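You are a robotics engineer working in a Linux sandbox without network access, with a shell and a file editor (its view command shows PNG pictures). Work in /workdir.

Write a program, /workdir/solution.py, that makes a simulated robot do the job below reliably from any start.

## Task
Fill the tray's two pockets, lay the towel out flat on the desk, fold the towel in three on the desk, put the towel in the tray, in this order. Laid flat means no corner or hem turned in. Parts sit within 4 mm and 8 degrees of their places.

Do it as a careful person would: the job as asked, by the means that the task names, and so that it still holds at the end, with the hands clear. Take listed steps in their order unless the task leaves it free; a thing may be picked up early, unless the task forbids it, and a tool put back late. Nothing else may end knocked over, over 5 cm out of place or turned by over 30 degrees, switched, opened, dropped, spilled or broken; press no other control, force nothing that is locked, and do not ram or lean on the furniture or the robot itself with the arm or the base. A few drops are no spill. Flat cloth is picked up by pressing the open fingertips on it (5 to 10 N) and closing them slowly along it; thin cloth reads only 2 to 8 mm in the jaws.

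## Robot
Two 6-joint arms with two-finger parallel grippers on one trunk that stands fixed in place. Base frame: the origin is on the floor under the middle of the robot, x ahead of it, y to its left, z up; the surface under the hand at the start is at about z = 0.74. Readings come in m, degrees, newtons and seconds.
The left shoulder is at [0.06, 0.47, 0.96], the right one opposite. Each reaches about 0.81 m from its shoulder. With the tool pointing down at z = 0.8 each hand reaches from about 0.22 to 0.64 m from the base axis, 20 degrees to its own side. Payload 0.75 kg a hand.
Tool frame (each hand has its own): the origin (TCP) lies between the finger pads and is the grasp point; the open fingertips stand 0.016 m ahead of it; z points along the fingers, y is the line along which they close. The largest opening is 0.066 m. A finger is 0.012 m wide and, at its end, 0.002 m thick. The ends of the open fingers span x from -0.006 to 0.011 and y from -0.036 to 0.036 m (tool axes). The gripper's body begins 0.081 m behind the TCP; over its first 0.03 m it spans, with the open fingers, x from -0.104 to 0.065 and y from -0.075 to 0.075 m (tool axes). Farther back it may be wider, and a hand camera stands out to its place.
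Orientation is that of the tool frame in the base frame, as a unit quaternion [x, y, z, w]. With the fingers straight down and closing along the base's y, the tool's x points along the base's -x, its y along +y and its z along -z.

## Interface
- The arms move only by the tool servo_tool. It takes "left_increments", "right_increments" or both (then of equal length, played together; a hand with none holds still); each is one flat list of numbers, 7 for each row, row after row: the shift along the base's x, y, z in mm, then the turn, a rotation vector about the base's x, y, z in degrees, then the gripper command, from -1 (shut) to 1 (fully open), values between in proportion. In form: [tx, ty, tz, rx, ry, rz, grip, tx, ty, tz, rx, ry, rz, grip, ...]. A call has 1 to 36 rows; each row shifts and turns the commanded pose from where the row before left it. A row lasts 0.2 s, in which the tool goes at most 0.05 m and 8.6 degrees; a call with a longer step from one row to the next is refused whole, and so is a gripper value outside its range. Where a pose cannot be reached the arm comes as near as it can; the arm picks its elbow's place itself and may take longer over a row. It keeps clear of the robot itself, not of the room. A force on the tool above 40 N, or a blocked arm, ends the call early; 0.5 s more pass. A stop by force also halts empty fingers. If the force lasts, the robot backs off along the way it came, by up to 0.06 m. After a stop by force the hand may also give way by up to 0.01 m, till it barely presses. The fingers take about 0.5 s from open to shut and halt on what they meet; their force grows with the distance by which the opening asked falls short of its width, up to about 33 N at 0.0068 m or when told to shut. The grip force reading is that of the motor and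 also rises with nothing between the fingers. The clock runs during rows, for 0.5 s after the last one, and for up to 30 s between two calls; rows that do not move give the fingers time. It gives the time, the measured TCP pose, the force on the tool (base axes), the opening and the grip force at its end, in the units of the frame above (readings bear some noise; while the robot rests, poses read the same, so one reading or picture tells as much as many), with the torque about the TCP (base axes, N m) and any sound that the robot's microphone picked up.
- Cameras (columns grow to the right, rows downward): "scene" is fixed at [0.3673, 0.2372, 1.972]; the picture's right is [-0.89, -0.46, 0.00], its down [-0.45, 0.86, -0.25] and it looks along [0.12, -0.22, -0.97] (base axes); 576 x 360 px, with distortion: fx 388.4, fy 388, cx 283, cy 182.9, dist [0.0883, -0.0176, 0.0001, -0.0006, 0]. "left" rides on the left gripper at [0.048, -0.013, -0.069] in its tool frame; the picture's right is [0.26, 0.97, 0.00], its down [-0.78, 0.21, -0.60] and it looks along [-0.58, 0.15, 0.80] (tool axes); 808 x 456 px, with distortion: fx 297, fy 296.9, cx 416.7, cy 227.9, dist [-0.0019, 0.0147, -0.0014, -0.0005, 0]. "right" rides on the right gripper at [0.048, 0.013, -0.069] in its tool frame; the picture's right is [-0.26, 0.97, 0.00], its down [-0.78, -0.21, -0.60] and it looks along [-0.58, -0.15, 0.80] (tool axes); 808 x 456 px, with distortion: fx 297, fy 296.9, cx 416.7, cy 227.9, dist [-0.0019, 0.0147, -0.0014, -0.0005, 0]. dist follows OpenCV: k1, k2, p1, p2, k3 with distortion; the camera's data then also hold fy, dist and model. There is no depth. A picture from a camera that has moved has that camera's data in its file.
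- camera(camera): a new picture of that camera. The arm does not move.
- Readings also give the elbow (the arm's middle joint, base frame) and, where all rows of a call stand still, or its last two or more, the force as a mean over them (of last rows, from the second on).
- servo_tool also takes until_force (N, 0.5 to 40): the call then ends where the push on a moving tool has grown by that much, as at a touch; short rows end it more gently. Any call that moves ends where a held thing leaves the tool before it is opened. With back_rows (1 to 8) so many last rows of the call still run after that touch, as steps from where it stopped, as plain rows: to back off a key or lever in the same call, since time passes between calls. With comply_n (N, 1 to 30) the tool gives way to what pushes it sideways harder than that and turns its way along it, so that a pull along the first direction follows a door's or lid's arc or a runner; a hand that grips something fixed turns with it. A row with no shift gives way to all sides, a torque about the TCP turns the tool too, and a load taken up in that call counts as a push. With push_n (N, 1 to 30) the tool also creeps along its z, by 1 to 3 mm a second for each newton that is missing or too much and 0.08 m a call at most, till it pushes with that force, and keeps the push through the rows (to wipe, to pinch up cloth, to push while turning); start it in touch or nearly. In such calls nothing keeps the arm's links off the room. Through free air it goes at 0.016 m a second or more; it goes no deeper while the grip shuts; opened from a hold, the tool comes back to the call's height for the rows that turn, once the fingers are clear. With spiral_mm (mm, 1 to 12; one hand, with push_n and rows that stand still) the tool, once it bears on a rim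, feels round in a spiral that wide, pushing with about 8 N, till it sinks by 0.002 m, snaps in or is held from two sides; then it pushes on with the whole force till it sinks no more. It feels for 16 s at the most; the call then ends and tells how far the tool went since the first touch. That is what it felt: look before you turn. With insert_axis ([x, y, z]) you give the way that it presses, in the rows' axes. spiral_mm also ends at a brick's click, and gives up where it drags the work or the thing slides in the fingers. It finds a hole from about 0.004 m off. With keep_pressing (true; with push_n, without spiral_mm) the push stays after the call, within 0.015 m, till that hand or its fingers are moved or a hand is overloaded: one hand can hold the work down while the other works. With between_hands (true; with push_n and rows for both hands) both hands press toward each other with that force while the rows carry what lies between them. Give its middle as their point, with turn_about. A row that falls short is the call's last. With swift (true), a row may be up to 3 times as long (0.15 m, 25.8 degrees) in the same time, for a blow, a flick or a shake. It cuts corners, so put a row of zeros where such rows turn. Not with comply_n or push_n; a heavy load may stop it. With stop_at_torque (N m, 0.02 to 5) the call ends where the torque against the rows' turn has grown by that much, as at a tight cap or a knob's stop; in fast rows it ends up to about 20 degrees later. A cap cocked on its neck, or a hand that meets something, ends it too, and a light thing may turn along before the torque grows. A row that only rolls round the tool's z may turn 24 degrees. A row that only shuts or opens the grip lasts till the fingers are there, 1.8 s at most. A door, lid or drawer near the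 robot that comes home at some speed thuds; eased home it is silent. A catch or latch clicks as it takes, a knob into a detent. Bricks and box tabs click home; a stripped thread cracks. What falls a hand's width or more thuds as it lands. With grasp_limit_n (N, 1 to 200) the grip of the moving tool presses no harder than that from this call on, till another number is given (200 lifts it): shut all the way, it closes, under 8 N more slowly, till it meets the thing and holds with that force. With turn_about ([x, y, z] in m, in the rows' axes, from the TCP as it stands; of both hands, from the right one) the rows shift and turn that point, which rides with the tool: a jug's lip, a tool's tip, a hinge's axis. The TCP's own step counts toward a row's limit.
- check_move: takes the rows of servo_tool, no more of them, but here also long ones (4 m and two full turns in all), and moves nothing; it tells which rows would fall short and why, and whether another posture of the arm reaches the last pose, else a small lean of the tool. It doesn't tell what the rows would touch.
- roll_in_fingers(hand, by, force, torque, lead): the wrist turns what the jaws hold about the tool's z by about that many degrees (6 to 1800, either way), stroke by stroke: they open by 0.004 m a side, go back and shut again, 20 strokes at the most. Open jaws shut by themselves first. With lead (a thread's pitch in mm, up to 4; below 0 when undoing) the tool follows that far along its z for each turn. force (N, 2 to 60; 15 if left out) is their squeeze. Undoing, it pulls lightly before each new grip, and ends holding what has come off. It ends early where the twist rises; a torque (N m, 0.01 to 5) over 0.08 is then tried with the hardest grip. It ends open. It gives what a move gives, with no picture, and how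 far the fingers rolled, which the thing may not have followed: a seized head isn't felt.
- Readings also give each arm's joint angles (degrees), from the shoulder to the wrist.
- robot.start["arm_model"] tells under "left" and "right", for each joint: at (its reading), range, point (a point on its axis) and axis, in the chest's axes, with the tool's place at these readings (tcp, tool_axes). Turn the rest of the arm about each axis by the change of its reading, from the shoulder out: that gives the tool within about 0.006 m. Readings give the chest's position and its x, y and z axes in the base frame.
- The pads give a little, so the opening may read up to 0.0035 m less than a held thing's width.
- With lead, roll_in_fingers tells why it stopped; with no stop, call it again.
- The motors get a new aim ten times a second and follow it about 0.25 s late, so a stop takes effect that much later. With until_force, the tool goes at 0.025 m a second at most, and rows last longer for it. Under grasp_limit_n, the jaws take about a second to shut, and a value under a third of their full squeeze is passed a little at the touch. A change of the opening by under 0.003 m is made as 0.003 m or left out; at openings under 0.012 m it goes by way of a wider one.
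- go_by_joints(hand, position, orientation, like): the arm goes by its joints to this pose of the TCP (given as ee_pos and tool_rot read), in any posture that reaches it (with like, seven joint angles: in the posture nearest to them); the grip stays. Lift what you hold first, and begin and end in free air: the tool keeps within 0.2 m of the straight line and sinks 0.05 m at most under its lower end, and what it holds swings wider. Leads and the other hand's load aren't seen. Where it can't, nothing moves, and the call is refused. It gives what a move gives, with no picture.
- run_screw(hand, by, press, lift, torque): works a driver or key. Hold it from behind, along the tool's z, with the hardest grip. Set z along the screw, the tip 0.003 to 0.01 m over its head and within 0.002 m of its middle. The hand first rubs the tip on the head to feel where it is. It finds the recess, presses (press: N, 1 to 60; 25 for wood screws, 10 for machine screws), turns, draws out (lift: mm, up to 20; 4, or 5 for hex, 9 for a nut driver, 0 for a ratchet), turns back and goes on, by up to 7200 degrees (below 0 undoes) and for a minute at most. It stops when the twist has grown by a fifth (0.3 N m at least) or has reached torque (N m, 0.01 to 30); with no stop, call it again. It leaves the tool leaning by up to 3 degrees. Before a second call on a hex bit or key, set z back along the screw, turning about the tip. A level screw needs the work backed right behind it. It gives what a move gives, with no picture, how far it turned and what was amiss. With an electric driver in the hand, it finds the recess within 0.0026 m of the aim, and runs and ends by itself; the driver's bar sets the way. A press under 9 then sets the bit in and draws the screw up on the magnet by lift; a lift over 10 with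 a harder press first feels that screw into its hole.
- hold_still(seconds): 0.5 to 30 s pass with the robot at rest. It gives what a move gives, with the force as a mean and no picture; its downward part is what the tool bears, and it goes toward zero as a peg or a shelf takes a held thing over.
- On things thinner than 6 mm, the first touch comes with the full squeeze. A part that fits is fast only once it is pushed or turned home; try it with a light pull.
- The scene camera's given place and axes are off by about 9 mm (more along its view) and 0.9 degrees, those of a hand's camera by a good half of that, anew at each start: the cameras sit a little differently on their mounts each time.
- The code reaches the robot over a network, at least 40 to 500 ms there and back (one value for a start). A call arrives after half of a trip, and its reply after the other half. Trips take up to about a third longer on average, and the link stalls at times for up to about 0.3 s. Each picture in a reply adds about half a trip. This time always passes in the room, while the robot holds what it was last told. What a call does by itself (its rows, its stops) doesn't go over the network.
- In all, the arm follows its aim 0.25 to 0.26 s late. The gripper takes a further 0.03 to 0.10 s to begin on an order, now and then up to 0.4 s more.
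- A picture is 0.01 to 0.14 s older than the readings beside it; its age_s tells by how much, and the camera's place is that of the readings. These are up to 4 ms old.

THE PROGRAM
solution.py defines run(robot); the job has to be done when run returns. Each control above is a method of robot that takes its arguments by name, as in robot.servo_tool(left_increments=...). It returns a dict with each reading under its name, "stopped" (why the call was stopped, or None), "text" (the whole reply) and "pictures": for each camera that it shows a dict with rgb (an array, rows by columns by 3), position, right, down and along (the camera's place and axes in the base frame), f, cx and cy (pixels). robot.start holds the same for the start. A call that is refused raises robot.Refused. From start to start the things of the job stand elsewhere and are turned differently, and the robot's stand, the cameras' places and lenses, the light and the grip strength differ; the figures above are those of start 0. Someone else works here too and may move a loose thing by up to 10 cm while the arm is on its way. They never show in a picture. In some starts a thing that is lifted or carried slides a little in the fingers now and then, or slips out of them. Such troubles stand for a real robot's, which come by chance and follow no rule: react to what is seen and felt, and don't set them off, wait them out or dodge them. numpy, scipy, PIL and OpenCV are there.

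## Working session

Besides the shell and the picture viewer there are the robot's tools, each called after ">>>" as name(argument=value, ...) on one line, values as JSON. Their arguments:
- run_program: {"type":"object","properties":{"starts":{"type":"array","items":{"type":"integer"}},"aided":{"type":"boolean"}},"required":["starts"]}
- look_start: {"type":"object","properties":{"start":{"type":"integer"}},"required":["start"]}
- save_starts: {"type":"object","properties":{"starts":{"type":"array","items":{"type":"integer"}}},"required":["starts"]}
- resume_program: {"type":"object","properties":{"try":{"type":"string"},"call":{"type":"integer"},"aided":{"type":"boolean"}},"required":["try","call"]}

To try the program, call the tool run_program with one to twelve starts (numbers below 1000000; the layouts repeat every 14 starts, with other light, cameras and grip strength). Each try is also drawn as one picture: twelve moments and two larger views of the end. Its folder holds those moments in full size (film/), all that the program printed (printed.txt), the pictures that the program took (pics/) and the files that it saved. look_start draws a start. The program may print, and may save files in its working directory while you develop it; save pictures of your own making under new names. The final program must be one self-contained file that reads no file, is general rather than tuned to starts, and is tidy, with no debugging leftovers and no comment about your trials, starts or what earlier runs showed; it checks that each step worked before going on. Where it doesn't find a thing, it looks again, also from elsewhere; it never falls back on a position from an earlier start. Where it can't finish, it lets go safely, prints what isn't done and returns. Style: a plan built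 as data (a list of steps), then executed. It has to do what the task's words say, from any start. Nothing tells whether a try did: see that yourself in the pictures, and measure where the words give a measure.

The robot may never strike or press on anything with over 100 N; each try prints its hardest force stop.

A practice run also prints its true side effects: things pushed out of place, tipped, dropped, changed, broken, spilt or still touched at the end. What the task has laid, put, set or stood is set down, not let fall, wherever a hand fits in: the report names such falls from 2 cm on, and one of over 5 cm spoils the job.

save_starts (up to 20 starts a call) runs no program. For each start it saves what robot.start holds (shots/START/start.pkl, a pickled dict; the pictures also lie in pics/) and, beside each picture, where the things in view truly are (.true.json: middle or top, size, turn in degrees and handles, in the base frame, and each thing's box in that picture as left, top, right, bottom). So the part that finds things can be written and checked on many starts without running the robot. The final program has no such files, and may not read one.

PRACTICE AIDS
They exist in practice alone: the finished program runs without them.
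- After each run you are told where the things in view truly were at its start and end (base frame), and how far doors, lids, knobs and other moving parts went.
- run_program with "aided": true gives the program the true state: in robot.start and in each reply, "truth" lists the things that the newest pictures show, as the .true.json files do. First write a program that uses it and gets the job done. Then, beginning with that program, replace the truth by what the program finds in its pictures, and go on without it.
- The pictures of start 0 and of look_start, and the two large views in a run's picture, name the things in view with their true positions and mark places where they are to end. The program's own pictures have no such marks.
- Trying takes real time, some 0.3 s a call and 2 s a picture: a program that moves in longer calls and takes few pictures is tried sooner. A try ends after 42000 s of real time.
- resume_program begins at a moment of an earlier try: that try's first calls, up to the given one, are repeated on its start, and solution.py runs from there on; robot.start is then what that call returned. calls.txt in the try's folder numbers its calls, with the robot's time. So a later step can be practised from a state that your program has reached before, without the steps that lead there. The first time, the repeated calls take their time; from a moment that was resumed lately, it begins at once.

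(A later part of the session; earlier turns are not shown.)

```bash
cd /workdir; cat dev/src/a_geometry.py; cat dev/ls/local.py dev/ls/cloth.py dev/ls/t3.py; cat dev/dbg.py dev/x3.py dev/mk.py
```

```text
"""Packs the gift tray: soap and jar into their pockets, then the towel, laid flat and folded in three.

Lengths are in metres and angles in degrees. A hand's pose is the six numbers
(x, y, z, yaw, lean_x, lean_y): the tool hangs straight down, is turned by yaw about the
vertical, and then leans so that its fingers point toward (lean_x, lean_y).
"""
from collections import Counter
from dataclasses import dataclass

import cv2
import numpy as np
from scipy import ndimage, optimize
from scipy.spatial.transform import Rotation

HANDS = ('left', 'right')
SIDE = {'left': 1.0, 'right': -1.0}
OTHER = {'left': 'right', 'right': 'left'}
DESK_Z, DESK_HALF = 0.74, (0.2975, 0.495)
PLATFORM_END, PLATFORM_Z = 0.17, 0.83


class Trouble(Exception):
    """A step did not come out as it should."""


# ---------------------------------------------------------------- geometry

def vec(*values):
    return np.array(values, float)


def norm(v):
    return np.linalg.norm(v, axis=-1)


def unit(v):
    v = np.asarray(v, float)
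    return v / np.maximum(norm(v), 1e-9)[..., None]


def heading(v):
    return np.degrees(np.arctan2(v[1], v[0]))


def toward(angle):
    return vec(np.cos(np.radians(angle)), np.sin(np.radians(angle)))


def across(v):
    return vec(-v[1], v[0])


def wrap(angle, period=360.0):
    return (angle + period / 2) % period - period / 2


def turn(x, y, z):
    """The matrix of a rotation vector."""
    return cv2.Rodrigues(np.radians(vec(x, y, z)))[0]


def rotvec(matrix):
    return np.degrees(cv2.Rodrigues(matrix)[0].ravel())


def quaternion_axes(q):
    return Rotation.from_quat(q).as_matrix()


STRAIGHT_DOWN = np.diag([-1.0, 1.0, -1.0])


def axes_of(pose):
    return turn(pose[5], -pose[4], 0) @ turn(0, 0, pose[3]) @ STRAIGHT_DOWN


def pose_of(hand, point, axes):
    fingers = axes[:, 2]
    lean = unit(fingers[:2]) * np.degrees(np.arctan2(norm(fingers[:2]), -fingers[2]))
    yaw = heading((turn(-lean[1], lean[0], 0) @ axes @ STRAIGHT_DOWN)[:, 0])
    bearing = bearing_of(hand, point)
    return vec(*point, bearing + wrap(yaw - bearing), *lean)


# ---------------------------------------------------------------- arms

SHOULDER = {hand: vec(0.06, 0.47 * SIDE[hand], 0.96) for hand in HANDS}
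UPPER_ARM = vec(0.0596, 0.0, 0.3)
FOREARM = 0.3
WRIST_TO_TCP = 0.1997
LONGEST_SPAN, WORKING_SPAN, EASY_SPAN = 0.603, 0.587, 0.578  # from shoulder to wrist


def bearing_of(hand, point):
    return heading(np.asarray(point)[:2] - SHOULDER[hand][:2])


def forward(hand, q):
    """The TCP and the tool's axes at six joint angles."""
    sense = -SIDE[hand]
    axes = turn(0, 0, sense * q[0]) @ turn(0, q[1], 0)
    point = SHOULDER[hand] + axes @ UPPER_ARM
    axes = axes @ turn(0, q[2], 0)
    point = point + FOREARM * axes[:, 2]
    axes = axes @ turn(0, 0, sense * q[3]) @ turn(0, q[4], 0) @ turn(0, 0, sense * q[5])
    return point + WRIST_TO_TCP * axes[:, 2], axes


def inverse(hand, point, axes):
    """The joint angles for a tool pose; beyond reach, those of the nearly straight arm."""
    wrist = point - WRIST_TO_TCP * axes[:, 2] - SHOULDER[hand]
    upper, offset = norm(UPPER_ARM), np.arctan2(UPPER_ARM[0], UPPER_ARM[2])
    span = min(norm(wrist), LONGEST_SPAN)
    bend = np.arccos(max((span ** 2 - upper ** 2 - FOREARM ** 2) / (2 * upper * FOREARM), -1))
    rise = (np.arctan2(norm(wrist[:2]), wrist[2])
            - np.arctan2(FOREARM * np.sin(bend), upper + FOREARM * np.cos(bend)))
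    rest = (turn(0, 0, heading(wrist)) @ turn(0, np.degrees(rise + bend), 0)).T @ axes
    sense = -SIDE[hand]
    return np.degrees(vec(sense * np.arctan2(wrist[1], wrist[0]), rise - offset, bend + offset,
                          sense * np.arctan2(rest[1, 2], rest[0, 2]),
                          np.arccos(np.clip(rest[2, 2], -1, 1)),
                          sense * np.arctan2(rest[2, 1], -rest[2, 0])))


# ---------------------------------------------------------------- cameras

@dataclass
class Camera:
    """A pinhole camera with OpenCV's distortion; the columns of axes are right, down and along."""
    place: np.ndarray
    axes: np.ndarray
    focal: np.ndarray
    centre: np.ndarray
    dist: np.ndarray
    size: np.ndarray

    @staticmethod
    def of(picture):
        u, _, vt = np.linalg.svd(np.array([picture[k] for k in ('right', 'down', 'along')], float).T)
        return Camera(vec(*picture['position']), u @ vt, vec(picture['f'], picture.get('fy', picture['f'])),
                      vec(picture['cx'], picture['cy']), vec(*picture.get('dist', [0] * 5)),
                      vec(*picture['rgb'].shape[1::-1]))

    def at(self, place, axes):
        return Camera(place, axes, self.focal, self.centre, self.dist, self.size)

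    def project(self, points):
        """Pixels of points; what lies behind the camera lands far outside the picture."""
        local = (points - self.place) @ self.axes
        depth = np.maximum(local[..., 2], 1e-4)
        x, y = local[..., 0] / depth, local[..., 1] / depth
        k1, k2, p1, p2, k3 = self.dist
        r2 = np.minimum(x * x + y * y, 1.2 * np.sum((self.size / self.focal / 2) ** 2))
        gain = 1 + r2 * (k1 + r2 * (k2 + r2 * k3))
        slant = 2 * np.clip(p1 * y + p2 * x, -0.1, 0.1)
        return np.stack([x * (gain + slant) + p2 * r2, y * (gain + slant) + p1 * r2], -1) * self.focal + self.centre

    def shows(self, pixels, margin=2):
        return np.all((pixels >= margin) & (pixels <= self.size - 1 - margin), axis=-1)

    def ground(self, pixels, z):
        """Where the rays of pixels meet the level z."""
        matrix = np.array([[self.focal[0], 0, self.centre[0]], [0, self.focal[1], self.centre[1]], [0, 0, 1]])
        flat = cv2.undistortPoints(np.asarray(pixels, float).reshape(-1, 1, 2), matrix, self.dist)[:, 0]
        rays = np.c_[flat, np.ones(len(flat))] @ self.axes.T
        return self.place + rays * ((z - self.place[2]) / np.minimum(rays[:, 2], -1e-3))[:, None]


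def sample(image, pixels, outside=0.0):
    """An image's values at a two-dimensional array of pixels."""
    where = np.clip(pixels, -1e4, 1e4).astype(np.float32)
    return cv2.remap(image, where[..., 0], where[..., 1], cv2.INTER_LINEAR,
                     borderMode=cv2.BORDER_CONSTANT, borderValue=outside)


class Grid:
    """A map of the desk seen from above: rows run along x and columns along y."""

    def __init__(self, low, high, cell):
        self.low, self.cell = vec(*low), cell
        self.xs, self.ys = (np.arange(a, b, cell) for a, b in zip(low, high))
        self.xy = np.stack(np.meshgrid(self.xs, self.ys, indexing='ij'), -1)

    def points(self, z):
        return np.concatenate([self.xy, np.full(self.xy.shape[:2] + (1,), z)], -1)

    def index(self, xy):
        return (np.asarray(xy)[..., :2] - self.low) / self.cell

    def value(self, image, xy):
        where = np.moveaxis(np.atleast_2d(self.index(xy)), -1, 0)
        return ndimage.map_coordinates(image.astype(np.float32), where, order=1)
# runs the program's towel steps on my own cloth model (ideal pinches, perfect arms, top-down masks)
import sys,os,glob,pickle,time,warnings,copy
os.environ['OMP_NUM_THREADS']=os.environ['OPENBLAS_NUM_THREADS']='1'
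import numpy as np,cv2,mujoco
from scipy.spatial.transform import Rotation,Slerp
sys.path.insert(0,'/workdir/dev/ls'); import cloth
cv2.setNumThreads(1); mujoco.set_mju_user_warning(lambda m:None); warnings.filterwarnings('ignore')
np.set_printoptions(precision=3,suppress=True,linewidth=200)
PARAMS=dict(nx=19,ny=13,young=8e3,shear=3,dt=0.002,mu=0.6,mucloth=1.0,its=80,drag=1.5)
class Sim:
    def __init__(s,seed=0,**kw):
        s.p=dict(PARAMS,**kw); s.m=mujoco.MjModel.from_xml_string(cloth.xml(**s.p)); s.d=mujoco.MjData(s.m); mujoco.mj_forward(s.m,s.d)
        s.nx,s.ny=s.p['nx'],s.p['ny']; s.n=s.nx*s.ny; s.rest=s.d.flexvert_xpos[:s.n].copy(); s.flat=s.rest[:,:2]-s.rest[:,:2].min(0)
        s.tri=s.m.flex_elem[:3*s.m.flex_elemnum[0]].reshape(-1,3).copy(); s.rng=np.random.default_rng(seed)
        s.held={'left':None,'right':None}; s.t=0.0; s.active=0.0; s.corners=[0,s.ny-1,s.n-1,s.n-s.ny]; s.calm=0
    @property
    def v(s): return s.rest+s.d.qpos[:3*s.n].reshape(-1,3)
    def set(s,v): s.d.qpos[:3*s.n]=(v-s.rest).ravel(); s.d.qvel[:]=0
    def mid(s,h): return 0 if h=='left' else 1
    def place(s,h,p,R): s.d.mocap_pos[s.mid(h)]=p; s.d.mocap_quat[s.mid(h)]=np.roll(Rotation.from_matrix(R).as_quat(),1)
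    def pose(s,h): return s.d.mocap_pos[s.mid(h)].copy(),Rotation.from_quat(np.roll(s.d.mocap_quat[s.mid(h)],-1)).as_matrix()
    def tie(s,h,ids,anchors):
        for k in range(16):
            e=s.m.equality(h+str(k)).id; s.d.eq_active[e]=k<len(ids)
            if k<len(ids): s.m.eq_obj1id[e]=s.m.flex_vertbodyid[ids[k]]; s.m.eq_data[e,:3]=0; s.m.eq_data[e,3:6]=anchors[k]
        s.held[h]=dict(ids=np.array(ids),anchors=np.array(anchors)) if len(ids) else None
    def advance(s,goals={},T=0.2,anchors={}):
        s.t+=T
        if not any(s.held.values()) and s.calm>=2:
            for h,(p,R) in goals.items(): s.place(h,p,R)
            return
        starts={h:s.pose(h) for h in goals}
        still=not anchors and all(not s.held[h] or (np.linalg.norm(p-starts[h][0])<2e-4 and np.abs(R-starts[h][1]).max()<2e-3) for h,(p,R) in goals.items())
        if still and s.calm>=2:
            for h,(p,R) in goals.items(): s.place(h,p,R)
            return
        s.active+=T; n=int(round(T/s.p['dt'])); f=np.arange(1,n+1)/n; v0=s.v
        P={h:starts[h][0]+f[:,None]*(p-starts[h][0]) for h,(p,R) in goals.items()}
        Q={h:np.roll(Slerp([0,1],Rotation.from_matrix([starts[h][1],R]))(f).as_quat(),1,axis=1) for h,(p,R) in goals.items()}
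        A={h:(s.m.equality(h+'0').id,s.held[h]['anchors'].copy(),a) for h,a in anchors.items()}
        for k in range(n):
            for h in goals: s.d.mocap_pos[s.mid(h)]=P[h][k]; s.d.mocap_quat[s.mid(h)]=Q[h][k]
            for h,(e,a,b) in A.items(): s.m.eq_data[e:e+len(a),3:6]=a+f[k]*(b-a)
            mujoco.mj_step(s.m,s.d)
        for h,a in anchors.items(): s.held[h]['anchors']=a
        s.calm=s.calm+1 if still and np.abs(s.v-v0).max()<0.002 else 0
    def settle(s,T=1.0):
        s.calm=0
        for _ in range(int(T/0.2)): s.advance()
    def catch(s,h,opening,noise=0.003):
        p,R=s.pose(h); p=p+np.r_[s.rng.normal(0,noise,2),0]; v=s.v
        tip=p+R@[0.005,0,0.0155]; ey=R[:2,1]/np.linalg.norm(R[:2,1]); ex=np.array([ey[1],-ey[0]])
        a,b=(v[:,:2]-tip[:2])@ex,(v[:,:2]-tip[:2])@ey
        ok=(np.abs(a)<0.0135)&(np.abs(b)<opening/2+0.002)&(v[:,2]<0.8)
        ids=np.flatnonzero(ok)
        if not len(ids): return False
        if s.rng.random()<0.3:      # only the upper layers
            top=ids[np.argmax(v[ids,2])]; ids=ids[(np.linalg.norm(s.flat[ids]-s.flat[top],axis=1)<0.06)|(v[ids,2]>v[top,2]-0.008)]
        ids=ids[np.argsort(-v[ids,2])][:16]; local=(v[ids]-s.pose(h)[0])@R
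        s.tie(h,ids,local); s.calm=0
        goal=local.copy(); bb=b[ids]; goal[:,1]=0.16*bb
        lo,hi=bb.min(),bb.max(); rise=np.minimum(bb-lo,hi-bb) if len(ids)>1 else 0*bb
        layer=v[ids,2]-0.743
        goal[:,2]=0.011-0.8*rise-0.6*layer; goal[:,1]+=np.sign(bb)*0.2*layer; goal[:,0]=0.005+a[ids]*np.sign(R[:2,0]@ex)
        s.held[h]['first']=local; return goal
    def limit(s):
        if not all(s.held.values()): return 9
        a,b=(s.flat[x['ids']] for x in s.held.values()); return np.linalg.norm(a[:,None]-b,axis=-1).min()+0.004
    def heap(s,at,yaw):
        "like the starts: lifted near the middle and let down with a twist"
        R=Rotation.from_euler('z',yaw,degrees=True).as_matrix(); c=s.rest.mean(0); v=(s.rest-c)@R.T+[*at,0.743]; s.set(v)
        k=np.argmin(np.linalg.norm(s.flat-np.array([0.415,0.277])*(0.5+s.rng.uniform(-0.15,0.15,2)),axis=1)); p=v[k]
        s.place('left',p,np.eye(3)); ids=[k,k+1,k+s.ny]; s.tie('left',ids,v[ids]-p); s.calm=0
        s.advance({'left':(p+[0,0,0.3],np.eye(3))},0.8); s.advance({},0.3)
        s.advance({'left':(p+[*s.rng.normal(0,0.02,2),0.05],Rotation.from_euler('z',s.rng.uniform(-120,120),degrees=True).as_matrix())},1.0); s.tie('left',[],[]); s.settle(0.6)
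    def rosette(s,at,yaw):
        "hung from a point off the middle, let down with its lowest corner trailing, and wound in; that corner then points along yaw"
        u=s.rng.uniform; sy=s.rng.choice([-1,1]); v=s.rest.copy(); k=np.argmin(np.linalg.norm(s.flat-[0.2075+u(0.04,0.07),0.1385+sy*u(0.02,0.05)],axis=1)); p=v[k].copy()
        A=s.corners[0 if sy>0 else 1]; out=(p-v[A])/np.linalg.norm(p-v[A]); s.set(v); s.place('left',p,np.eye(3)); s.tie('left',[k],[[0,0,0]]); s.calm=0; I=np.eye(3)
        s.advance({'left':(p+[0,0,0.33],I)},1.0); s.advance({},0.4); s.advance({'left':(p+0.12*out+[0,0,0.2],I)},0.6); a0=u(0,6.3); sw=s.rng.choice([-1,1])
        for i in range(1,9): s.advance({'left':(p+0.12*out+[0.045*np.cos(a0+sw*i)*(1-i/9),0.045*np.sin(a0+sw*i)*(1-i/9),0.2-0.021*i],I)},0.15)
        s.tie('left',[],[]); s.settle(0.8); v=s.v; m=v.mean(0)*[1,1,0]; a=v[s.corners]-m; a=a[np.argmax(np.linalg.norm(a[:,:2],axis=1))]
        s.set((v-m)@Rotation.from_euler('z',np.radians(yaw)-np.arctan2(a[1],a[0])).as_matrix().T+[*at,0]); s.settle(0.4)
    def open(s):
        return s.mask().sum()*0.002**2/0.415/0.277
    def mask(s,low=(0.13,-0.56),shape=(386,561)):
        im=np.zeros(shape,np.uint8); px=np.round(16*((s.v[:,:2]-low)/0.002)[:,::-1]).astype(np.int32)
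        for t in s.tri: cv2.fillConvexPoly(im,px[t],1,8,4)
        return im
    def draw(s,view='top',size=300,label='',marks=()):
        v=s.v
        if view=='top': uv=np.c_[0.5-v[:,1],0.88-v[:,0]]*size/0.8; depth=v[:,2]; f=lambda p:np.array([0.5-p[1],0.88-p[0]])*size/0.8
        elif view=='front': uv=np.c_[0.4-v[:,1],1.36-v[:,2]]*size/0.8; depth=-v[:,0]; f=lambda p:np.array([0.4-p[1],1.36-p[2]])*size/0.8
        else: uv=np.c_[v[:,0]-0.1,1.36-v[:,2]]*size/0.8; depth=-v[:,1]; f=lambda p:np.array([p[0]-0.1,1.36-p[2]])*size/0.8
        im=np.full((int(size*0.87),size,3),(70,140,190),np.uint8); px=np.round(16*uv).astype(np.int32)
        N=np.cross(v[s.tri[:,1]]-v[s.tri[:,0]],v[s.tri[:,2]]-v[s.tri[:,0]]); N/=np.linalg.norm(N,axis=1)[:,None]+1e-12
        eye={'top':[0,0,1],'front':[-1,0,0],'side':[0,-1,0]}[view]; sg=np.sign(N@eye); sh=0.55+0.45*np.clip(sg*(N@(0.8*np.array(eye)+[0.3,0.35,0.3])),0,1)
        i,j=np.divmod(np.arange(s.n),s.ny)
        for k in np.argsort(depth[s.tri].mean(1)):
            t=s.tri[k]; col=np.array((150,170,60) if sg[k]>0 else (170,130,70))*sh[k]; cv2.fillConvexPoly(im,px[t],col.tolist(),16,4)
            for a,b in ((0,1),(1,2),(2,0)):
                a,b=t[a],t[b]
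                if i[a]==i[b] and i[a] in (0,s.nx-1): cv2.line(im,px[a],px[b],(0,255,255),1,16,4)
                if j[a]==j[b] and j[a] in (0,s.ny-1): cv2.line(im,px[a],px[b],(255,255,255),1,16,4)
        for c in s.corners: cv2.circle(im,px[c],40,(0,0,255),-1,16,4)
        for h in s.held:
            if s.held[h]: cv2.circle(im,np.round(16*f(s.pose(h)[0])).astype(int),80,(0,0,0),2,16,4)
        for p in marks: cv2.circle(im,np.round(16*f(p)).astype(int),70,(255,0,255),1,16,4)
< truncated lines 301-404 >
...3,young=2e4,dt=0.002,mu=0.6,mucloth=0.6,mass=0.05,solver='CG',its=30,fingers=False,tray=None,damp=0.0,selfc='auto',ref=0.005,drag=1.0,alt=True,shear=8):
    hands=''; eq=''; act=''
    for h in ('left','right'):
        f=''
        if fingers:
            for s,n in ((1,'a'),(-1,'b')):
                f+=f'<body name="{h}{n}" gravcomp="1"><joint name="{h}{n}" type="slide" axis="0 {s} 0" range="0 0.033" armature="0.3" damping="60" solreflimit="0.004 1"/><geom type="mesh" mesh="f{n}" mass="0.05" friction="1.0" contype="2" conaffinity="1" solref="{ref} 1"/></body>'
                act+=f'<position name="{h}{n}" joint="{h}{n}" kp="4000" forcerange="-30 30"/>'
            eq+=f'<joint joint1="{h}a" joint2="{h}b" solref="0.004 1"/>'
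            js=''.join(f'<joint name="{h}{a}" type="slide" axis="{v}" damping="150"/>' for a,v in zip('xyz',('1 0 0','0 1 0','0 0 1')))
            hands+=f'<body name="{h}" mocap="true" pos="0.3 {0.5 if h=="left" else -0.5} 1.2"><body name="{h}_s" gravcomp="1"><inertial pos="0 0 0" mass="1" diaginertia="1e-3 1e-3 1e-3"/>'+js.replace('damping','stiffness="2000" damping')+f+'</body></body>'
        else: hands+=f'<body name="{h}" mocap="true" pos="0.3 {0.5 if h=="left" else -0.5} 1.2"/>'
    def fm(s): return ' '.join(f'{x} {s*y} {z}' for x,y,z in [(0,0,0.0155),(0.0096,0,0.0155),(0,0.002,0.0155),(0.0096,0.002,0.0155),(-0.012,0,-0.06),(0.022,0,-0.06),(-0.012,0.025,-0.06),(0.022,0.025,-0.06)])
    t=''
    ties=''.join(f'<connect name="{h}{k}" body1="v0_0" body2="{h}" anchor="0 0 0" active="false" solref="0.005 1" solimp="0.9 0.95 0.001"/>' for h in ('left','right') for k in range(16))
    bodies=''.join(f'<body name="v{i}_{j}" pos="{0.5+L*(i/(nx-1)-.5)} {W*(j/(ny-1)-.5)} 0.743"><inertial pos="0 0 0" mass="{mass/nx/ny}" diaginertia="1e-9 1e-9 1e-9"/>'+''.join(f'<joint type="slide" axis="{a}" damping="{drag*mass/nx/ny}"/>' for a in ('1 0 0','0 1 0','0 0 1'))+'</body>' for i in range(nx) for j in range(ny))
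    def flex(name,i0,i1,j0,j1,inner):
        ids=[(i,j) for i in range(i0,i1+1) for j in range(j0,j1+1)]; ix={p:k for k,p in enumerate(ids)}; el=[]
        for i in range(i0,i1):
            for j in range(j0,j1):
                a,b,c,d=ix[i,j],ix[i+1,j],ix[i+1,j+1],ix[i,j+1]
                el+=[a,b,c,a,c,d] if (i+j)%2 or not alt else [a,b,d,b,c,d]
        return f'<flex name="{name}" dim="2" radius="0.003" body="{" ".join("v%d_%d"%p for p in ids)}" vertex="{"0 0 0 "*len(ids)}" element="{" ".join(map(str,el))}">{inner}</flex>'
    flexes=flex('c',0,nx-1,0,ny-1,f'<contact contype="0" conaffinity="0" selfcollide="none" internal="false"/><elasticity young="{young}" poisson="0" thickness="0.003" elastic2d="bend" damping="{damp}"/>')
    names=' '.join(f'v{i}_{j}' for i in range(nx) for j in range(ny)); G=np.arange(nx*ny).reshape(nx,ny)
    def lines(name,pairs,inner=''):
        el=np.concatenate([np.stack([a.ravel(),b.ravel()],1) for a,b in pairs]).ravel()
        return f'<flex name="{name}" dim="1" radius="0.003" body="{names}" vertex="{"0 0 0 "*(nx*ny)}" element="{" ".join(map(str,el))}"><contact contype="0" conaffinity="0" selfcollide="none" internal="false"/>{inner}</flex>'
    flexes+=lines('weave',[(G[:-1],G[1:]),(G[:,:-1],G[:,1:])])+lines('bias',[(G[:-1,:-1],G[1:,1:]),(G[1:,:-1],G[:-1,1:])],f'<edge stiffness="{shear}" damping="0.003"/>')
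    I=np.linspace(0,nx-1,4).round().astype(int); J=np.linspace(0,ny-1,3).round().astype(int)
    for a in range(3):
        for b in range(2): flexes+=flex(f'p{a}{b}',I[a],I[a+1],J[b],J[b+1],f'<contact selfcollide="{selfc}" internal="false" condim="3" friction="{mucloth}" solref="{ref} 1" solimp="0.9 0.95 0.001" contype="1" conaffinity="1"/>')
    if tray:
        x,y=tray
        for p,s in (((0,0,0.7425),(0.2,0.1,0.0025)),((0,0.097,0.757),(0.2,0.003,0.017)),((0,-0.097,0.757),(0.2,0.003,0.017)),((0.197,0,0.757),(0.003,0.1,0.017)),((-0.197,0,0.757),(0.003,0.1,0.017)),((-0.161,0,0.753),(0.033,0.094,0.0135)),((-0.161,0.048,0.78),(0.02,0.02,0.032)),((-0.161,-0.038,0.77),(0.014,0.035,0.025))):
            t+=f'<geom type="box" pos="{x+p[0]} {y+p[1]} {p[2]}" size="{s[0]} {s[1]} {s[2]}" friction="{mu}" contype="1" conaffinity="1" priority="1"/>'
    return f'''<mujoco><size memory="200M"/><option timestep="{dt}" solver="{solver}" iterations="{its}" tolerance="1e-6" integrator="Euler" jacobian="sparse" viscosity="0" density="0"/>
<asset><mesh name="fa" vertex="{fm(1)}"/><mesh name="fb" vertex="{fm(-1)}"/></asset>
<worldbody><geom type="plane" size="2 2 .1" pos="0 0 0.74" friction="{mu}" priority="1" solref="{ref} 1" contype="1" conaffinity="1"/>{t}{hands}
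{bodies}</worldbody><deformable>{flexes}</deformable>
<equality><flex flex="weave" solref="0.004 1" solimp="0.9 0.95 0.001"/>{eq}{ties}</equality><actuator>{act}</actuator></mujoco>'''
from local import *
from multiprocessing import Pool
def job(seed):
    S=load(patch=sys.argv[2] if len(sys.argv)>2 else None)
    t=time.time(); sim=randsim(seed); sim.rosette((0.54,0.31),-10-seed*17%50)
    rig=harness(S,sim); top=sim.v[:,2].max(); op=sim.open(); draw=S.draw
    def d2(rig,lines,step=0.045,rest=0):
        draw(rig,lines,step,rest)
        if rest: rig.snap('hang','front')
    S.draw=d2
    try:
        for f in (S.take_corner,S.take_tail,S.take_neighbour): rig.stack[:]=[f.__name__]; f(rig)
    except S.Trouble as e: rig.say(e); rig.snap('fail')
    print(seed,'top %.3f open %.2f'%(top,op),' |'.join(rig.lines),'real %.0f'%(time.time()-t),flush=True); return [cv2.resize(p,None,fx=0.75,fy=0.75,interpolation=3) for p in (rig.pics+[rig.pics[0]*0]*6)[:5]]
if __name__=='__main__': montage(sum(Pool(2).map(job,eval(sys.argv[1]),1),[]),10)


# ======================= development wrapper (not part of the final program)
import pickle, traceback, time as _time, copy as _copy, os as _os
np.set_printoptions(precision=3, suppress=True, linewidth=200)
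_log = open('log.txt', 'w')
class D: limit = 650; calls = []; views = []; truth = []; t = 0.0; depth = 0; rig = None; reading = None; stack = []
def print(*a): _log.write('%6.1f #%d ' % (D.t, len(D.calls)) + ' ' * D.depth + ' '.join(str(x) for x in a) + '\n'); _log.flush()
class Recorder:
    def __init__(s, robot): s.robot = robot; s.start = robot.start; s.Refused = robot.Refused
    def call(s, name, kw):
        if D.t > D.limit: raise RuntimeError('time limit')
        try: r = getattr(s.robot, name)(**kw)
        except s.Refused as e: print('REFUSED', e); D.calls.append((name, kw, 'refused')); raise
        keep = {k: v for k, v in r.items() if k not in ('pictures', 'text')}
        keep['pictures'] = {n: {k: v for k, v in p.items() if k != 'rgb'} for n, p in r.get('pictures', {}).items()}
        D.calls.append((name, kw, keep)); D.t = r.get('time', D.t) or D.t
        if name == 'camera': D.truth = r.get('truth') or []
        else: D.reading = r
        if r.get('stopped'): print('STOPPED', r['stopped'])
        elif 'short' in r.get('text', ''): t = r['text']; i = t.find('short'); print('SHORT', t[max(i - 60, 0):i + 120].replace('\n', ' | '))
        return r
    def servo_tool(s, **kw): return s.call('servo_tool', kw)
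    def camera(s, **kw): return s.call('camera', kw)
    def hold_still(s, **kw): return s.call('hold_still', kw)
    def go_by_joints(s, **kw): print('UNLOCK'); return s.call('go_by_joints', kw)
def true(name): return next((t for t in D.truth if name in t['name']), None)
def brief(x):
    if isinstance(x, Part): return x.name
    if isinstance(x, View): return x.name
    if isinstance(x, (Rig, Outline)): return ''
    if isinstance(x, Placing): return 'P(%s tilt %.1f yaw %.1f sup %.2f)' % ((1000 * x.point).round(1), x.tilt, heading(x.axes[:, 0]), x.support)
    if isinstance(x, (tuple, list)): return '(' + ', '.join(brief(y) for y in x[:6]) + ')'
    if isinstance(x, dict): return '{' + ', '.join(brief(k) + ':' + brief(y) for k, y in x.items()) + '}'
    if isinstance(x, np.ndarray): return str(x) if x.size < 13 else 'arr'
    if isinstance(x, float): return '%.3f' % x
    return str(x).replace('\n', '')[:160]
def trace(name, after=None, enter=False):
    if name not in globals(): return
    f = globals()[name]
    def g(*a, **k):
        if enter: print('>', name, *map(brief, a))
        D.depth += 1; D.stack.append(name); t0 = _time.process_time()
        try: r = f(*a, **k)
        finally: D.depth -= 1; D.stack.pop()
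        if not enter or r is not None or after: print('<', name, *([] if enter else map(brief, a)), '=', brief(r), after(r, *a) if after else '', '' if enter else '[%.1fs]' % (_time.process_time() - t0))
        return r
    globals()[name] = g
    for st in PLAN:
        if st.action is f: st.action = g
def part_truth(r, rig, part, *a):
    t = true(part.name); T = true('gift tray')
    if t is None: return 'not in view'
    s = 'TRUE %s tilt %s yaw %s' % ((1000 * np.array(t['centre'])).round(), t['tilt'], t['yaw'])
    if T and t['centre'][1] < -0.2: s += ' pocket off %s' % (1000 * ((np.array(t['centre'][:2]) - T['centre'][:2]) @ turn(0, 0, T['yaw'] + 90)[:2, :2] - part.pocket)).round(1)
    return s
def tray_truth(r, rig, *a):
    T = true('gift tray'); return 'tray %s desk %s TRUE %s' % (rig.model.tray, rig.model.desk, T and (T['centre'], T['yaw']))
def towel_truth(*a):
    t = true('towel')
    return t and 'TOWEL open %s top %s %s' % (t['lies_open'], t['top_z'], np.array(t['own_corners']).round(3).tolist())
_look = Rig.look
def look(rig, name):
    v = _look(rig, name); m = rig.model
    D.views.append(dict(call=len(D.calls), name=name, width=v.width, state=m.state.copy(), cov=m.cov.astype(np.float32), gain=dict(m.gain), mount=m.mount, stack=list(D.stack),
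                        arms={h: (a.pose.copy(), a.joints.copy(), a.jaw, a.width) for h, a in rig.arms.items()}, parts={p.name: (q.point, q.axes) for p, q in rig.parts.items()}))
    return v
Rig.look = look
_settle = Rig.settle
def settle(rig, hand, pose, *a):
    n = len(D.calls); _settle(rig, hand, pose, *a); e = rig.arms[hand].measured - pose
    print('settle', len(D.calls) - n, (1000 * e[:3]).round(1), e[3:].round(1))
Rig.settle = settle
for n in ('bring', 'insert', 'find', 'pick', 'set_down', 'stand_up', 'free_hands'): trace(n, enter=True)
trace('survey', tray_truth, True); trace('sight', part_truth); trace('refit_tray', tray_truth)
trace('regard_grip', lambda r, rig, part, grip: 'room %s ' % brief(in_room(rig.arms['right'].tool, r[0])) + 'est off %s ' % (1000 * (rig.model.to_tray(in_room(rig.arms['right'].tool, r[0]).point) - part.pocket)).round(1) + part_truth(r, rig, part))
def outline_text(o):
    if not o.found: return 'none'
    L, W, st = o.measures(); b = o.box()
    return 'area %.2f c %s L %s W %s stray %.0f guess %.0f flat %s corners %s' % (o.area / TOWEL_LENGTH / TOWEL_WIDTH, o.centre, (1000 * L).round(), (1000 * W).round(), 1000 * st, 1000 * o.guesswork, o.is_flat,
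        ' '.join('(%.0f,%.0f a%.0f b%.0f)' % (*(1000 * c.point), c.angle, 1000 * c.bluntness) for e in b.values() for c in e.values()))
_oinit = Outline.__init__
def oinit(o, model, views, *a):
    _oinit(o, model, views, *a)
    if 'find' in D.stack: return
    print('outline', [v.name for v in views], outline_text(o)); print('   ', towel_truth())
    best = np.zeros(MAP.xy.shape[:2]); im = np.zeros(MAP.xy.shape[:2] + (3,), np.float32)
    for v in views:
        rgb, seen = from_above(v, MAP, o.z); w = seen / norm(MAP.points(o.z) - v.camera.place) ** 3 * (v.camera.place[2] - o.z)
        im[w > best] = rgb[w > best]; best = np.maximum(best, w)
    im = np.clip(im, 0, 255).astype(np.uint8)[..., ::-1].copy()
    for p in o.rim[::3]: i = np.round(MAP.index(p)).astype(int); im[i[0], i[1]] = (255, 255, 255)
    t = true('towel')
    for k, c in enumerate(t['own_corners'] if t else []):
        i = MAP.index(c); cv2.circle(im, (int(round(i[1])), int(round(i[0]))), 2, (0, 0, 255) if c[2] < 0.755 else (255, 0, 255), -1)
    D.pic = ('o%03d_%s.png' % (len(D.calls), (D.stack or ['x'])[0]), im); cv2.imwrite(*D.pic)
Outline.__init__ = oinit
def after_shut(r, rig, pinches):
    name, im = D.pic
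    for hand, p in pinches.items():
        a = axes_of(p.pose)
        for s in (-1, 1):
            e = [MAP.index(p.pose[:3] + a @ vec(x, s * p.opening / 2, 0.0155)) for x in (0, 0.01)]
            cv2.line(im, *[(int(round(i[1])), int(round(i[0]))) for i in e], (0, 255, 255), 1)
    cv2.imwrite(name, im)
    return ' '.join('%s w %.1f' % (h, 1000 * rig.arms[h].width) for h in pinches)
_shut = shut_on_cloth
def shut_on_cloth(rig, pinches):
    for h, p in pinches.items(): print('pressed', h, rig.arms[h].pose, 'deeper %.1f' % (1000 * (p.pose - rig.arms[h].pose)[2]), 'miss', (1000 * (rig.arms[h].measured - rig.arms[h].pose)[:3]).round(1), 'F', D.reading[h + '_ft_force'])
    r = _shut(rig, pinches); print('shut', r, after_shut(r, rig, pinches), 'span %.3f' % span_of(rig)); return r
def with_look(name, cams):
    f = globals()[name]
    def g(rig, *a, **k):
        r = f(rig, *a, **k)
        for c in cams: rig.look(c)
        print('after', name, brief(r), towel_truth(), {h: (x.measured[:3].round(3).tolist(), x.width) for h, x in rig.arms.items()})
        return r
    globals()[name] = g
for n in ('take_corner', 'take_tail', 'take_neighbour', 'spread', 'flatten', 'fold_near_third', 'fold_far_third', 'check_folds', 'stow', 'haul', 'lay_aside', 'lay_away', 'lay_toward'): trace(n, enter=True)
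_run = run
def run(robot):
    try: _run(Recorder(robot))
    except Exception: print(traceback.format_exc())
    st = {k: v for k, v in robot.start.items() if k != 'pictures'}
    pickle.dump(dict(calls=D.calls, views=D.views, start=st), open('log.pkl', 'wb'))
_draw = draw
def draw(rig, lines, step=0.045, rest=0):
    _draw(rig, lines, step, rest)
    if D.stack[-1:] == ['take_neighbour'] and rest or D.stack[-1:] == ['stow']:
        rig.look('scene'); print('held at', {h: (a.measured[:3].round(3).tolist(), a.width) for h, a in rig.arms.items()}, towel_truth())
trace('hanging_offsets'); trace('stretch', lambda r, rig: 'asked %.3f F %s %s w %.1f %.1f' % (rig.arms['left'].pose[1] - rig.arms['right'].pose[1], rig.arms['left'].force, rig.arms['right'].force, 1000 * rig.arms['left'].width, 1000 * rig.arms['right'].width))
trace('lies_in_tray', lambda r, rig: 'rim %s %s TRUE %s' % (rig.model.to_tray(rig.towel.rim).min(0), rig.model.to_tray(rig.towel.rim).max(0), (np.array(true('towel')['corners'])[:, :2] - true('gift tray')['centre'][:2]).round(3).tolist()) if true('towel') and rig.towel.found else '')
import glob,sys
def source():
    return ''.join(open(f).read() for f in sorted(glob.glob('/workdir/dev/src/[a-z]_*.py')))
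def build():
    open('/workdir/dev/S.py','w').write(source())
if __name__=='__main__':
    build()
    if len(sys.argv)>1:
        extra=''.join(open('/workdir/dev/'+f).read() for f in sys.argv[1:] if f!='final')
        open('/workdir/solution.py','w').write(source()+extra)
        compile(source()+extra,'solution.py','exec')
```

```bash
cd /workdir; sed -n '/def draw(s,view/,$p' dev/ls/local.py | tail -n +14
```

```text
                if i[a]==i[b] and i[a] in (0,s.nx-1): cv2.line(im,px[a],px[b],(0,255,255),1,16,4)
                if j[a]==j[b] and j[a] in (0,s.ny-1): cv2.line(im,px[a],px[b],(255,255,255),1,16,4)
        for c in s.corners: cv2.circle(im,px[c],40,(0,0,255),-1,16,4)
        for h in s.held:
            if s.held[h]: cv2.circle(im,np.round(16*f(s.pose(h)[0])).astype(int),80,(0,0,0),2,16,4)
        for p in marks: cv2.circle(im,np.round(16*f(p)).astype(int),70,(255,0,255),1,16,4)
        cv2.putText(im,label,(2,11),0,0.4,(0,0,0),1,16); return im
    def where(s,h):
        "held vertices on the flat towel: nearest corner, distance of nearest and farthest"
        if not s.held[h]: return None
        D=np.linalg.norm(s.flat[s.held[h]['ids']][:,None]-s.flat[s.corners],axis=-1); c=np.argmin(D.min(0)); return int(c),int(1000*D[:,c].min()),int(1000*D[:,c].max())
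def load(src='/workdir/dev/src',patch=None):
    code=''.join(open(f).read() for f in sorted(glob.glob(src+'/[a-z]_*.py')))
    import types; S=types.ModuleType('S'); sys.modules['S']=S; exec(compile(code,'S','exec'),S.__dict__)
    if patch: exec(open(patch).read(),S.__dict__)
    return S
START=pickle.load(open('/workdir/shots/0/start.pkl','rb'))
def harness(S,sim,desk_x=0.2,log=None):
    S.JOINT_PLAY=np.zeros(6); pics=[]; lines=[]
    def say(*a): lines.append('%5.0f '%sim.t+' '.join(map(str,a)))
    class Robot:
        class Refused(Exception): pass
        start=START
        def __init__(r):
            r.cmd={h:(np.array(START[h+'_ee_pos'],float),S.quaternion_axes(START[h+'_tool_rot'])) for h in S.HANDS}; r.jaw=dict.fromkeys(S.HANDS,0.066)
            for h in S.HANDS: sim.place(h,*r.cmd[h])
        def reading(r,stopped=None):
            o=dict(stopped=stopped,time=sim.t)
            for h in S.HANDS:
                p,R=sim.pose(h); o.update({h+'_ee_pos':p,h+'_tool_rot':Rotation.from_matrix(R).as_quat(),h+'_gripper_width':max(r.jaw[h],0.005 if sim.held[h] else 0),h+'_ft_force':[0,0,14],h+'_joint angles':[0,0,0,60,0,60,0]})
            return o
        def actual(r):
            g=dict(r.cmd); d=g['left'][0]-g['right'][0]; over=np.linalg.norm(d)-sim.limit()
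            if over>0: g={h:(p-S.SIDE[h]*over/2*d/np.linalg.norm(d),R) for h,(p,R) in g.items()}
            return g,over
        def servo_tool(r,swift=False,**kw):
            rows={k[:-11]:np.reshape(v,(-1,7)) for k,v in kw.items() if k.endswith('_increments')}
            for k in range(len(next(iter(rows.values())))):
                for h,x in rows.items():
                    p,R=r.cmd[h]; r.cmd[h]=(p+x[k,:3]/1000,S.turn(*x[k,3:6])@R); r.jaw[h]=(x[k,6]+1)/2*0.066
                    if r.jaw[h]>0.02 and sim.held[h]: sim.tie(h,[],[]); sim.calm=0
                g,over=r.actual(); sim.advance(g)
                if over>0.07: r.cmd=g; say('FORCE STOP'); return r.reading('force')
            sim.advance({},0.2); sim.advance({},0.2); sim.t+=0.5
            return r.reading()
        def hold_still(r,seconds): sim.settle(seconds); return r.reading()
    robot=Robot(); rig=S.Rig(robot)
    rig.model.assume('desk',[desk_x+0.2975,0.01,0.2975,0.495]); rig.model.assume('tray',[desk_x+0.2435,-0.335,0])
    class Cam:
        place=np.array([0.5,0,30.0])
        def project(c,pts): return ((pts[...,:2]-S.MAP.low)/0.002)[...,::-1]
    class View:
        camera=Cam(); hidden=0
        def __init__(w,name): w.name=name; w.ev=2*cv2.dilate(sim.mask(S.MAP.low,S.MAP.xy.shape[:2]),np.ones((2,2),np.uint8)).astype(np.float32)-1
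    rig.look=View; S.towel_evidence=lambda w:w.ev; rig.towel=S.Outline(rig.model,[View('scene')])
    def press(rig,pinches):
        rig.go({h:S.Leg(p.pose,p.opening) for h,p in pinches.items()}); sim.t+=3
    def shut(rig,pinches):
        snap('pinch '+stack[-1] if stack else '',marks=[p.pose[:3]+np.r_[p.slide,0] for p in pinches.values()])
        goals={h:sim.catch(h,p.opening) for h,p in pinches.items()}
        if any(g is False for g in goals.values()):
            for h in pinches: sim.tie(h,[],[])
            say('missed'); rig.go({h:S.moved(p.pose,z=0.06) for h,p in pinches.items()}); return False
        sim.advance({h:(sim.pose(h)[0]+np.r_[p.slide,0],sim.pose(h)[1]) for h,p in pinches.items()},0.6,goals)
        for h in pinches: robot.cmd[h]=sim.pose(h); robot.jaw[h]=0; rig.arms[h].read(robot.reading()); rig.arms[h].jaw=0; rig.arms[h].resume()
        rig.go({h:S.Leg(S.moved(rig.arms[h].pose,z=0.045),0.0,rows=2) for h in pinches}); rig.skews.update({h:p.skew for h,p in pinches.items()}); sim.t+=2
        say('  holds',sim.where('left'),sim.where('right'),'limit %.3f'%sim.limit()); return True
    real=S.__dict__.setdefault('_release',S.release)
    def release(rig,sweeps):
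        A={}
        for h,dr in sweeps.items():
            x=sim.held[h]
            if x and 'first' in x:
                p,R=sim.pose(h); ids=x['ids']; u=np.r_[S.unit(np.array(dr,float)),0]; w=sim.v[ids].copy()
                inner=np.argmax(np.abs(x['first'][:,1]-x['first'][np.argmin(np.linalg.norm(sim.flat[ids][:,None]-sim.flat[sim.corners],axis=-1).min(1)),1]))
                out=np.abs(x['first'][:,1]-x['first'][inner,1]); w=w+out[:,None]*u*0.9; w[:,2]=sim.v[ids,2].min()-0.004; A[h]=(w-p)@R
        if A: sim.advance({},0.4,A)
        real(rig,sweeps)
    S.press,S.shut_on_cloth,S.release=press,shut,release
    stack=[]
    def snap(label,view='top',marks=()): pics.append(sim.draw(view,label='%d %s'%(sim.t,label),marks=marks))
    rig.snap,rig.say,rig.pics,rig.lines,rig.stack,rig.sim=snap,say,pics,lines,stack,sim
    return rig
def montage(pics,cols,path='/workdir/dev/v.png'):
    pics=list(pics)
    while len(pics)%cols: pics.append(pics[0]*0)
    cv2.imwrite(path,np.vstack([np.hstack(pics[i:i+cols]) for i in range(0,len(pics),cols)]))
def save(rig):
    s=rig.sim; return pickle.dumps(dict(p=s.p,qpos=s.d.qpos.copy(),held=copy.deepcopy(s.held),poses={h:s.pose(h) for h in s.held},skews=dict(rig.skews),jaw=dict(rig.robot.jaw)))
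def restore(S,blob,seed=0,desk_x=0.2):
    b=pickle.loads(blob); s=Sim(seed,**b['p']); rig=harness(S,s,desk_x); s.d.qpos[:]=b['qpos']; rig.skews.update(b['skews']); r=rig.robot
    for h,x in b['held'].items():
        s.place(h,*b['poses'][h]); r.cmd[h]=b['poses'][h]; r.jaw[h]=b['jaw'][h]
        if x: s.tie(h,x['ids'],x['anchors']); s.held[h]=x
    for h,a in rig.arms.items(): a.read(r.reading()); a.jaw=b['jaw'][h]; a.resume()
    s.calm=0; rig.towel=S.Outline(rig.model,[rig.look('scene')]); return rig
def exposure(s,c):
    "how far around corner c the towel lies single and flat"
    v=s.v; k=s.corners[c]; h=np.linalg.norm((v-v[k])[:,:2],axis=1); f=np.linalg.norm(s.flat-s.flat[k],axis=1)
    bad=f>h+0.025; return h[bad].min() if bad.any() else 0.5
def neighbour(s,h='left'):
    return {0:1,1:0,2:3,3:2}[s.where(h)[0]]

def randsim(seed):
    rng=np.random.default_rng(seed); return Sim(seed,young=float(np.exp(rng.uniform(np.log(2e3),np.log(3e4)))),shear=rng.uniform(2,7),mucloth=rng.uniform(0.6,1.2),mu=rng.uniform(0.4,0.9))
```

```bash
cd /workdir; for r in runs/017_start61 runs/017_start63 runs/015_start47 runs/015_start48; do echo == $r; awk '/> stow/{f=1} f' $r/log.txt | cut -c1-230 | grep -v "^ *[0-9.]* #[0-9]* *outline" | head -14; done
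```

```text
== runs/017_start61
 353.1 #185 > stow 
 364.6 #188  < refit_tray  right = True tray [ 0.445 -0.329  0.086] desk [[ 0.201 -0.479]
 [ 0.796  0.512]] TRUE ([0.445, -0.335, 0.757], -90.0) [0.2s]
 369.2 #190      TOWEL open 0.35 top 0.77 [[0.271, -0.146, 0.766], [0.267, 0.127, 0.77], [0.398, 0.13, 0.752], [0.387, -0.14, 0.763]]
 377.5 #195  pressed right [ 0.342 -0.129  0.756  0.445 -0.023  3.   ] deeper 8.6 miss [ 0.9 -0.6  4.3] F [-2.2, -3.1, 11.8]
 380.9 #196  shut True right w 11.4 span 0.661
 383.6 #198  held at {'left': ([0.259, 0.48, 1.086], 0.066), 'right': ([0.338, -0.143, 1.091], 0.0114)} TOWEL open 0.12 top 1.098 [[0.267, -0.165, 1.09], [0.3, -0.104, 0.829], [0.423, -0.124, 0.822], [0.341, -0.192, 1.062]]
 388.1 #200  < hanging_offsets  = [0.003 0.024]  [0.1s]
 394.9 #202  held at {'left': ([0.33, 0.141, 1.041], 0.066), 'right': ([0.343, -0.355, 1.097], 0.0108)} TOWEL open 0.12 top 1.102 [[0.355, -0.43, 1.086], [0.324, -0.365, 0.827], [0.339, -0.249, 0.749], [0.385, -0.294, 0.805]]
 399.8 #204  held at {'left': ([0.33, 0.141, 1.041], 0.066), 'right': ([0.549, -0.334, 0.78], 0.0108)} TOWEL open 0.3 top 0.797 [[0.585, -0.371, 0.766], [0.333, -0.389, 0.778], [0.338, -0.249, 0.75], [0.394, -0.326, 0.753]]
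 409.0 #207   < refit_tray  right = True tray [ 0.445 -0.329  0.125] desk [[ 0.201 -0.479]
 [ 0.797  0.512]] TRUE ([0.445, -0.335, 0.757], -90.0) [0.1s]
 409.0 #208       TOWEL open 0.34 top 0.797 [[0.595, -0.399, 0.748], [0.333, -0.389, 0.778], [0.338, -0.249, 0.749], [0.394, -0.326, 0.753]]
 409.0 #208  < lies_in_tray  = False rim [-0.163 -0.097] [0.157 0.085] TRUE [[0.15, -0.064], [0.151, 0.017], [-0.126, 0.076], [-0.135, -0.049]] [0.5s]
== runs/017_start63
 338.2 #198 > stow 
 348.7 #201  < refit_tray  right = True tray [ 0.398 -0.331  0.039] desk [[ 0.155 -0.48 ]
 [ 0.75   0.51 ]] TRUE ([0.395, -0.335, 0.757], -90.0) [0.2s]
 353.0 #203      TOWEL open 0.34 top 0.766 [[0.394, -0.141, 0.753], [0.391, 0.13, 0.76], [0.266, 0.127, 0.766], [0.268, -0.146, 0.762]]
 360.0 #208  pressed right [ 0.346 -0.128  0.757  1.107 -0.058  2.999] deeper 7.8 miss [-0.3  0.1  4.1] F [-3.0, -2.9, 13.2]
 363.1 #209  shut True right w 9.9 span 0.657
 365.8 #211  held at {'left': ([0.261, 0.475, 1.086], 0.0654), 'right': ([0.337, -0.143, 1.094], 0.0099)} TOWEL open 0.11 top 1.102 [[0.34, -0.186, 1.081], [0.368, -0.099, 0.825], [0.254, -0.153, 0.841], [0.273, -0.18, 1.096]]
 369.7 #213  < hanging_offsets  = [-0.008 -0.001]  [0.1s]
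 375.8 #215  held at {'left': ([0.329, 0.142, 1.044], 0.0654), 'right': ([0.293, -0.331, 1.095], 0.0103)} TOWEL open 0.12 top 1.105 [[0.33, -0.321, 1.082], [0.236, -0.286, 0.826], [0.285, -0.395, 0.833], [0.318, -0.395, 1.104]]
 380.2 #217  held at {'left': ([0.329, 0.142, 1.044], 0.0654), 'right': ([0.505, -0.323, 0.779], 0.0103)} TOWEL open 0.37 top 0.795 [[0.529, -0.277, 0.776], [0.265, -0.276, 0.77], [0.281, -0.407, 0.749], [0.527, -0.386, 0.795]]
 388.9 #220   < refit_tray  right = True tray [ 0.399 -0.331  0.066] desk [[ 0.155 -0.48 ]
 [ 0.75   0.51 ]] TRUE ([0.395, -0.335, 0.757], -90.0) [0.1s]
 388.9 #221       TOWEL open 0.38 top 0.775 [[0.537, -0.271, 0.755], [0.265, -0.276, 0.77], [0.281, -0.407, 0.749], [0.548, -0.395, 0.754]]
 388.9 #221  < lies_in_tray  = False rim [-0.132 -0.069] [0.161 0.1  ] TRUE [[-0.114, -0.072], [0.153, -0.06], [0.151, 0.09], [-0.125, 0.082]] [0.5s]
== runs/015_start47
 418.4 #251 > stow 
 427.0 #254  < refit_tray  right = True tray [ 0.432 -0.32   0.084] desk [[ 0.186 -0.47 ]
 [ 0.782  0.523]] TRUE ([0.445, -0.335, 0.757], -90.0) [0.2s]
 430.8 #256      TOWEL open 0.39 top 0.766 [[0.396, 0.118, 0.746], [0.4, -0.152, 0.752], [0.257, -0.16, 0.762], [0.258, 0.114, 0.743]]
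 434.6 #258  pressed right [ 0.325 -0.133  0.76  -1.055  0.221 11.998] deeper 3.0 miss [-1.6 -1.7  2.1] F [-3.1, -4.5, 11.4]
 437.6 #262  stow at [ 0.325 -0.109  0.805 -1.055  0.221 11.998] w 12.3 TOWEL open 0.34 top 0.814 [[0.395, 0.112, 0.747], [0.386, -0.149, 0.79], [0.268, -0.154, 0.802], [0.258, 0.105, 0.743]]
 437.6 #262  shut True right w 12.3 span 0.364
 440.1 #266  stow at [ 0.327 -0.029  1.105 -1.055  1.255 13.71 ] w 12.3 TOWEL open 0.09 top 1.121 [[0.386, -0.055, 0.837], [0.386, -0.076, 1.105], [0.274, -0.061, 1.107], [0.306, -0.026, 0.843]]
 444.8 #270  stow at [ 0.612 -0.32   1.09  90.084 22.195  6.032] w 6.7 TOWEL open 0.09 top 1.108 [[0.644, -0.299, 0.822], [0.647, -0.288, 1.091], [0.627, -0.409, 1.103], [0.604, -0.39, 0.829]]
 449.4 #274  stow at [  0.362  -0.32    0.784  90.084 -12.     -0.018] w 6.7 TOWEL open 0.28 top 0.813 [[0.582, -0.288, 0.759], [0.366, -0.28, 0.798], [0.389, -0.403, 0.808], [0.554, -0.396, 0.748]]
 458.1 #277  < refit_tray  right = True tray [ 0.432 -0.32  -0.031] desk [[ 0.186 -0.47 ]
 [ 0.782  0.522]] TRUE ([0.445, -0.335, 0.757], -90.0) [0.2s]
 458.1 #278      TOWEL open 0.33 top 0.785 [[0.582, -0.288, 0.759], [0.343, -0.27, 0.757], [0.318, -0.408, 0.775], [0.554, -0.396, 0.748]]
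 458.1 #278 tray rim [-0.132 -0.09 ] [0.17  0.093]
== runs/015_start48
 446.2 #247 > stow 
 455.3 #250  < refit_tray  right = True tray [ 0.454 -0.337 -0.013] desk [[ 0.21  -0.486]
 [ 0.806  0.505]] TRUE ([0.445, -0.335, 0.757], -90.0) [0.2s]
 459.3 #252      TOWEL open 0.35 top 0.773 [[0.379, -0.138, 0.763], [0.386, 0.13, 0.758], [0.27, 0.137, 0.771], [0.262, -0.138, 0.761]]
 464.5 #255  pressed right [ 0.347 -0.126  0.758 -0.202  0.011  3.   ] deeper 5.2 miss [ 0.3 -1.   3.4] F [-1.0, -2.2, 10.7]
 467.5 #259  stow at [ 0.347 -0.102  0.803 -0.202  0.011  3.   ] w 11.1 TOWEL open 0.3 top 0.81 [[0.372, -0.12, 0.8], [0.386, 0.118, 0.756], [0.27, 0.123, 0.771], [0.282, -0.136, 0.805]]
 467.5 #259  shut True right w 11.1 span 0.351
 470.4 #263  stow at [ 0.347 -0.022  1.103 -0.202  7.025 13.945] w 10.8 TOWEL open 0.09 top 1.117 [[0.387, -0.033, 1.107], [0.367, 0.001, 0.846], [0.242, 0.031, 0.872], [0.287, -0.046, 1.108]]
 475.6 #267  stow at [  0.634  -0.337   1.09  -90.013  27.283   6.298] w 9.9 TOWEL open 0.09 top 1.101 [[0.605, -0.38, 1.07], [0.642, -0.341, 0.831], [0.654, -0.211, 0.87], [0.583, -0.291, 1.093]]
 480.9 #271  stow at [  0.384  -0.337   0.784 -90.013 -12.      0.003] w 8.5 TOWEL open 0.32 top 0.819 [[0.342, -0.38, 0.786], [0.594, -0.351, 0.759], [0.579, -0.236, 0.783], [0.34, -0.294, 0.819]]
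 485.7 #274  < refit_tray  right = True tray [ 0.454 -0.337 -0.07 ] desk [[ 0.21  -0.486]
 [ 0.806  0.505]] TRUE ([0.445, -0.335, 0.757], -90.0) [0.2s]
 485.7 #275      TOWEL open 0.35 top 0.783 [[0.323, -0.388, 0.755], [0.594, -0.351, 0.759], [0.579, -0.236, 0.783], [0.311, -0.273, 0.781]]
 485.7 #275 tray rim [-0.146 -0.087] [0.158 0.097]
```

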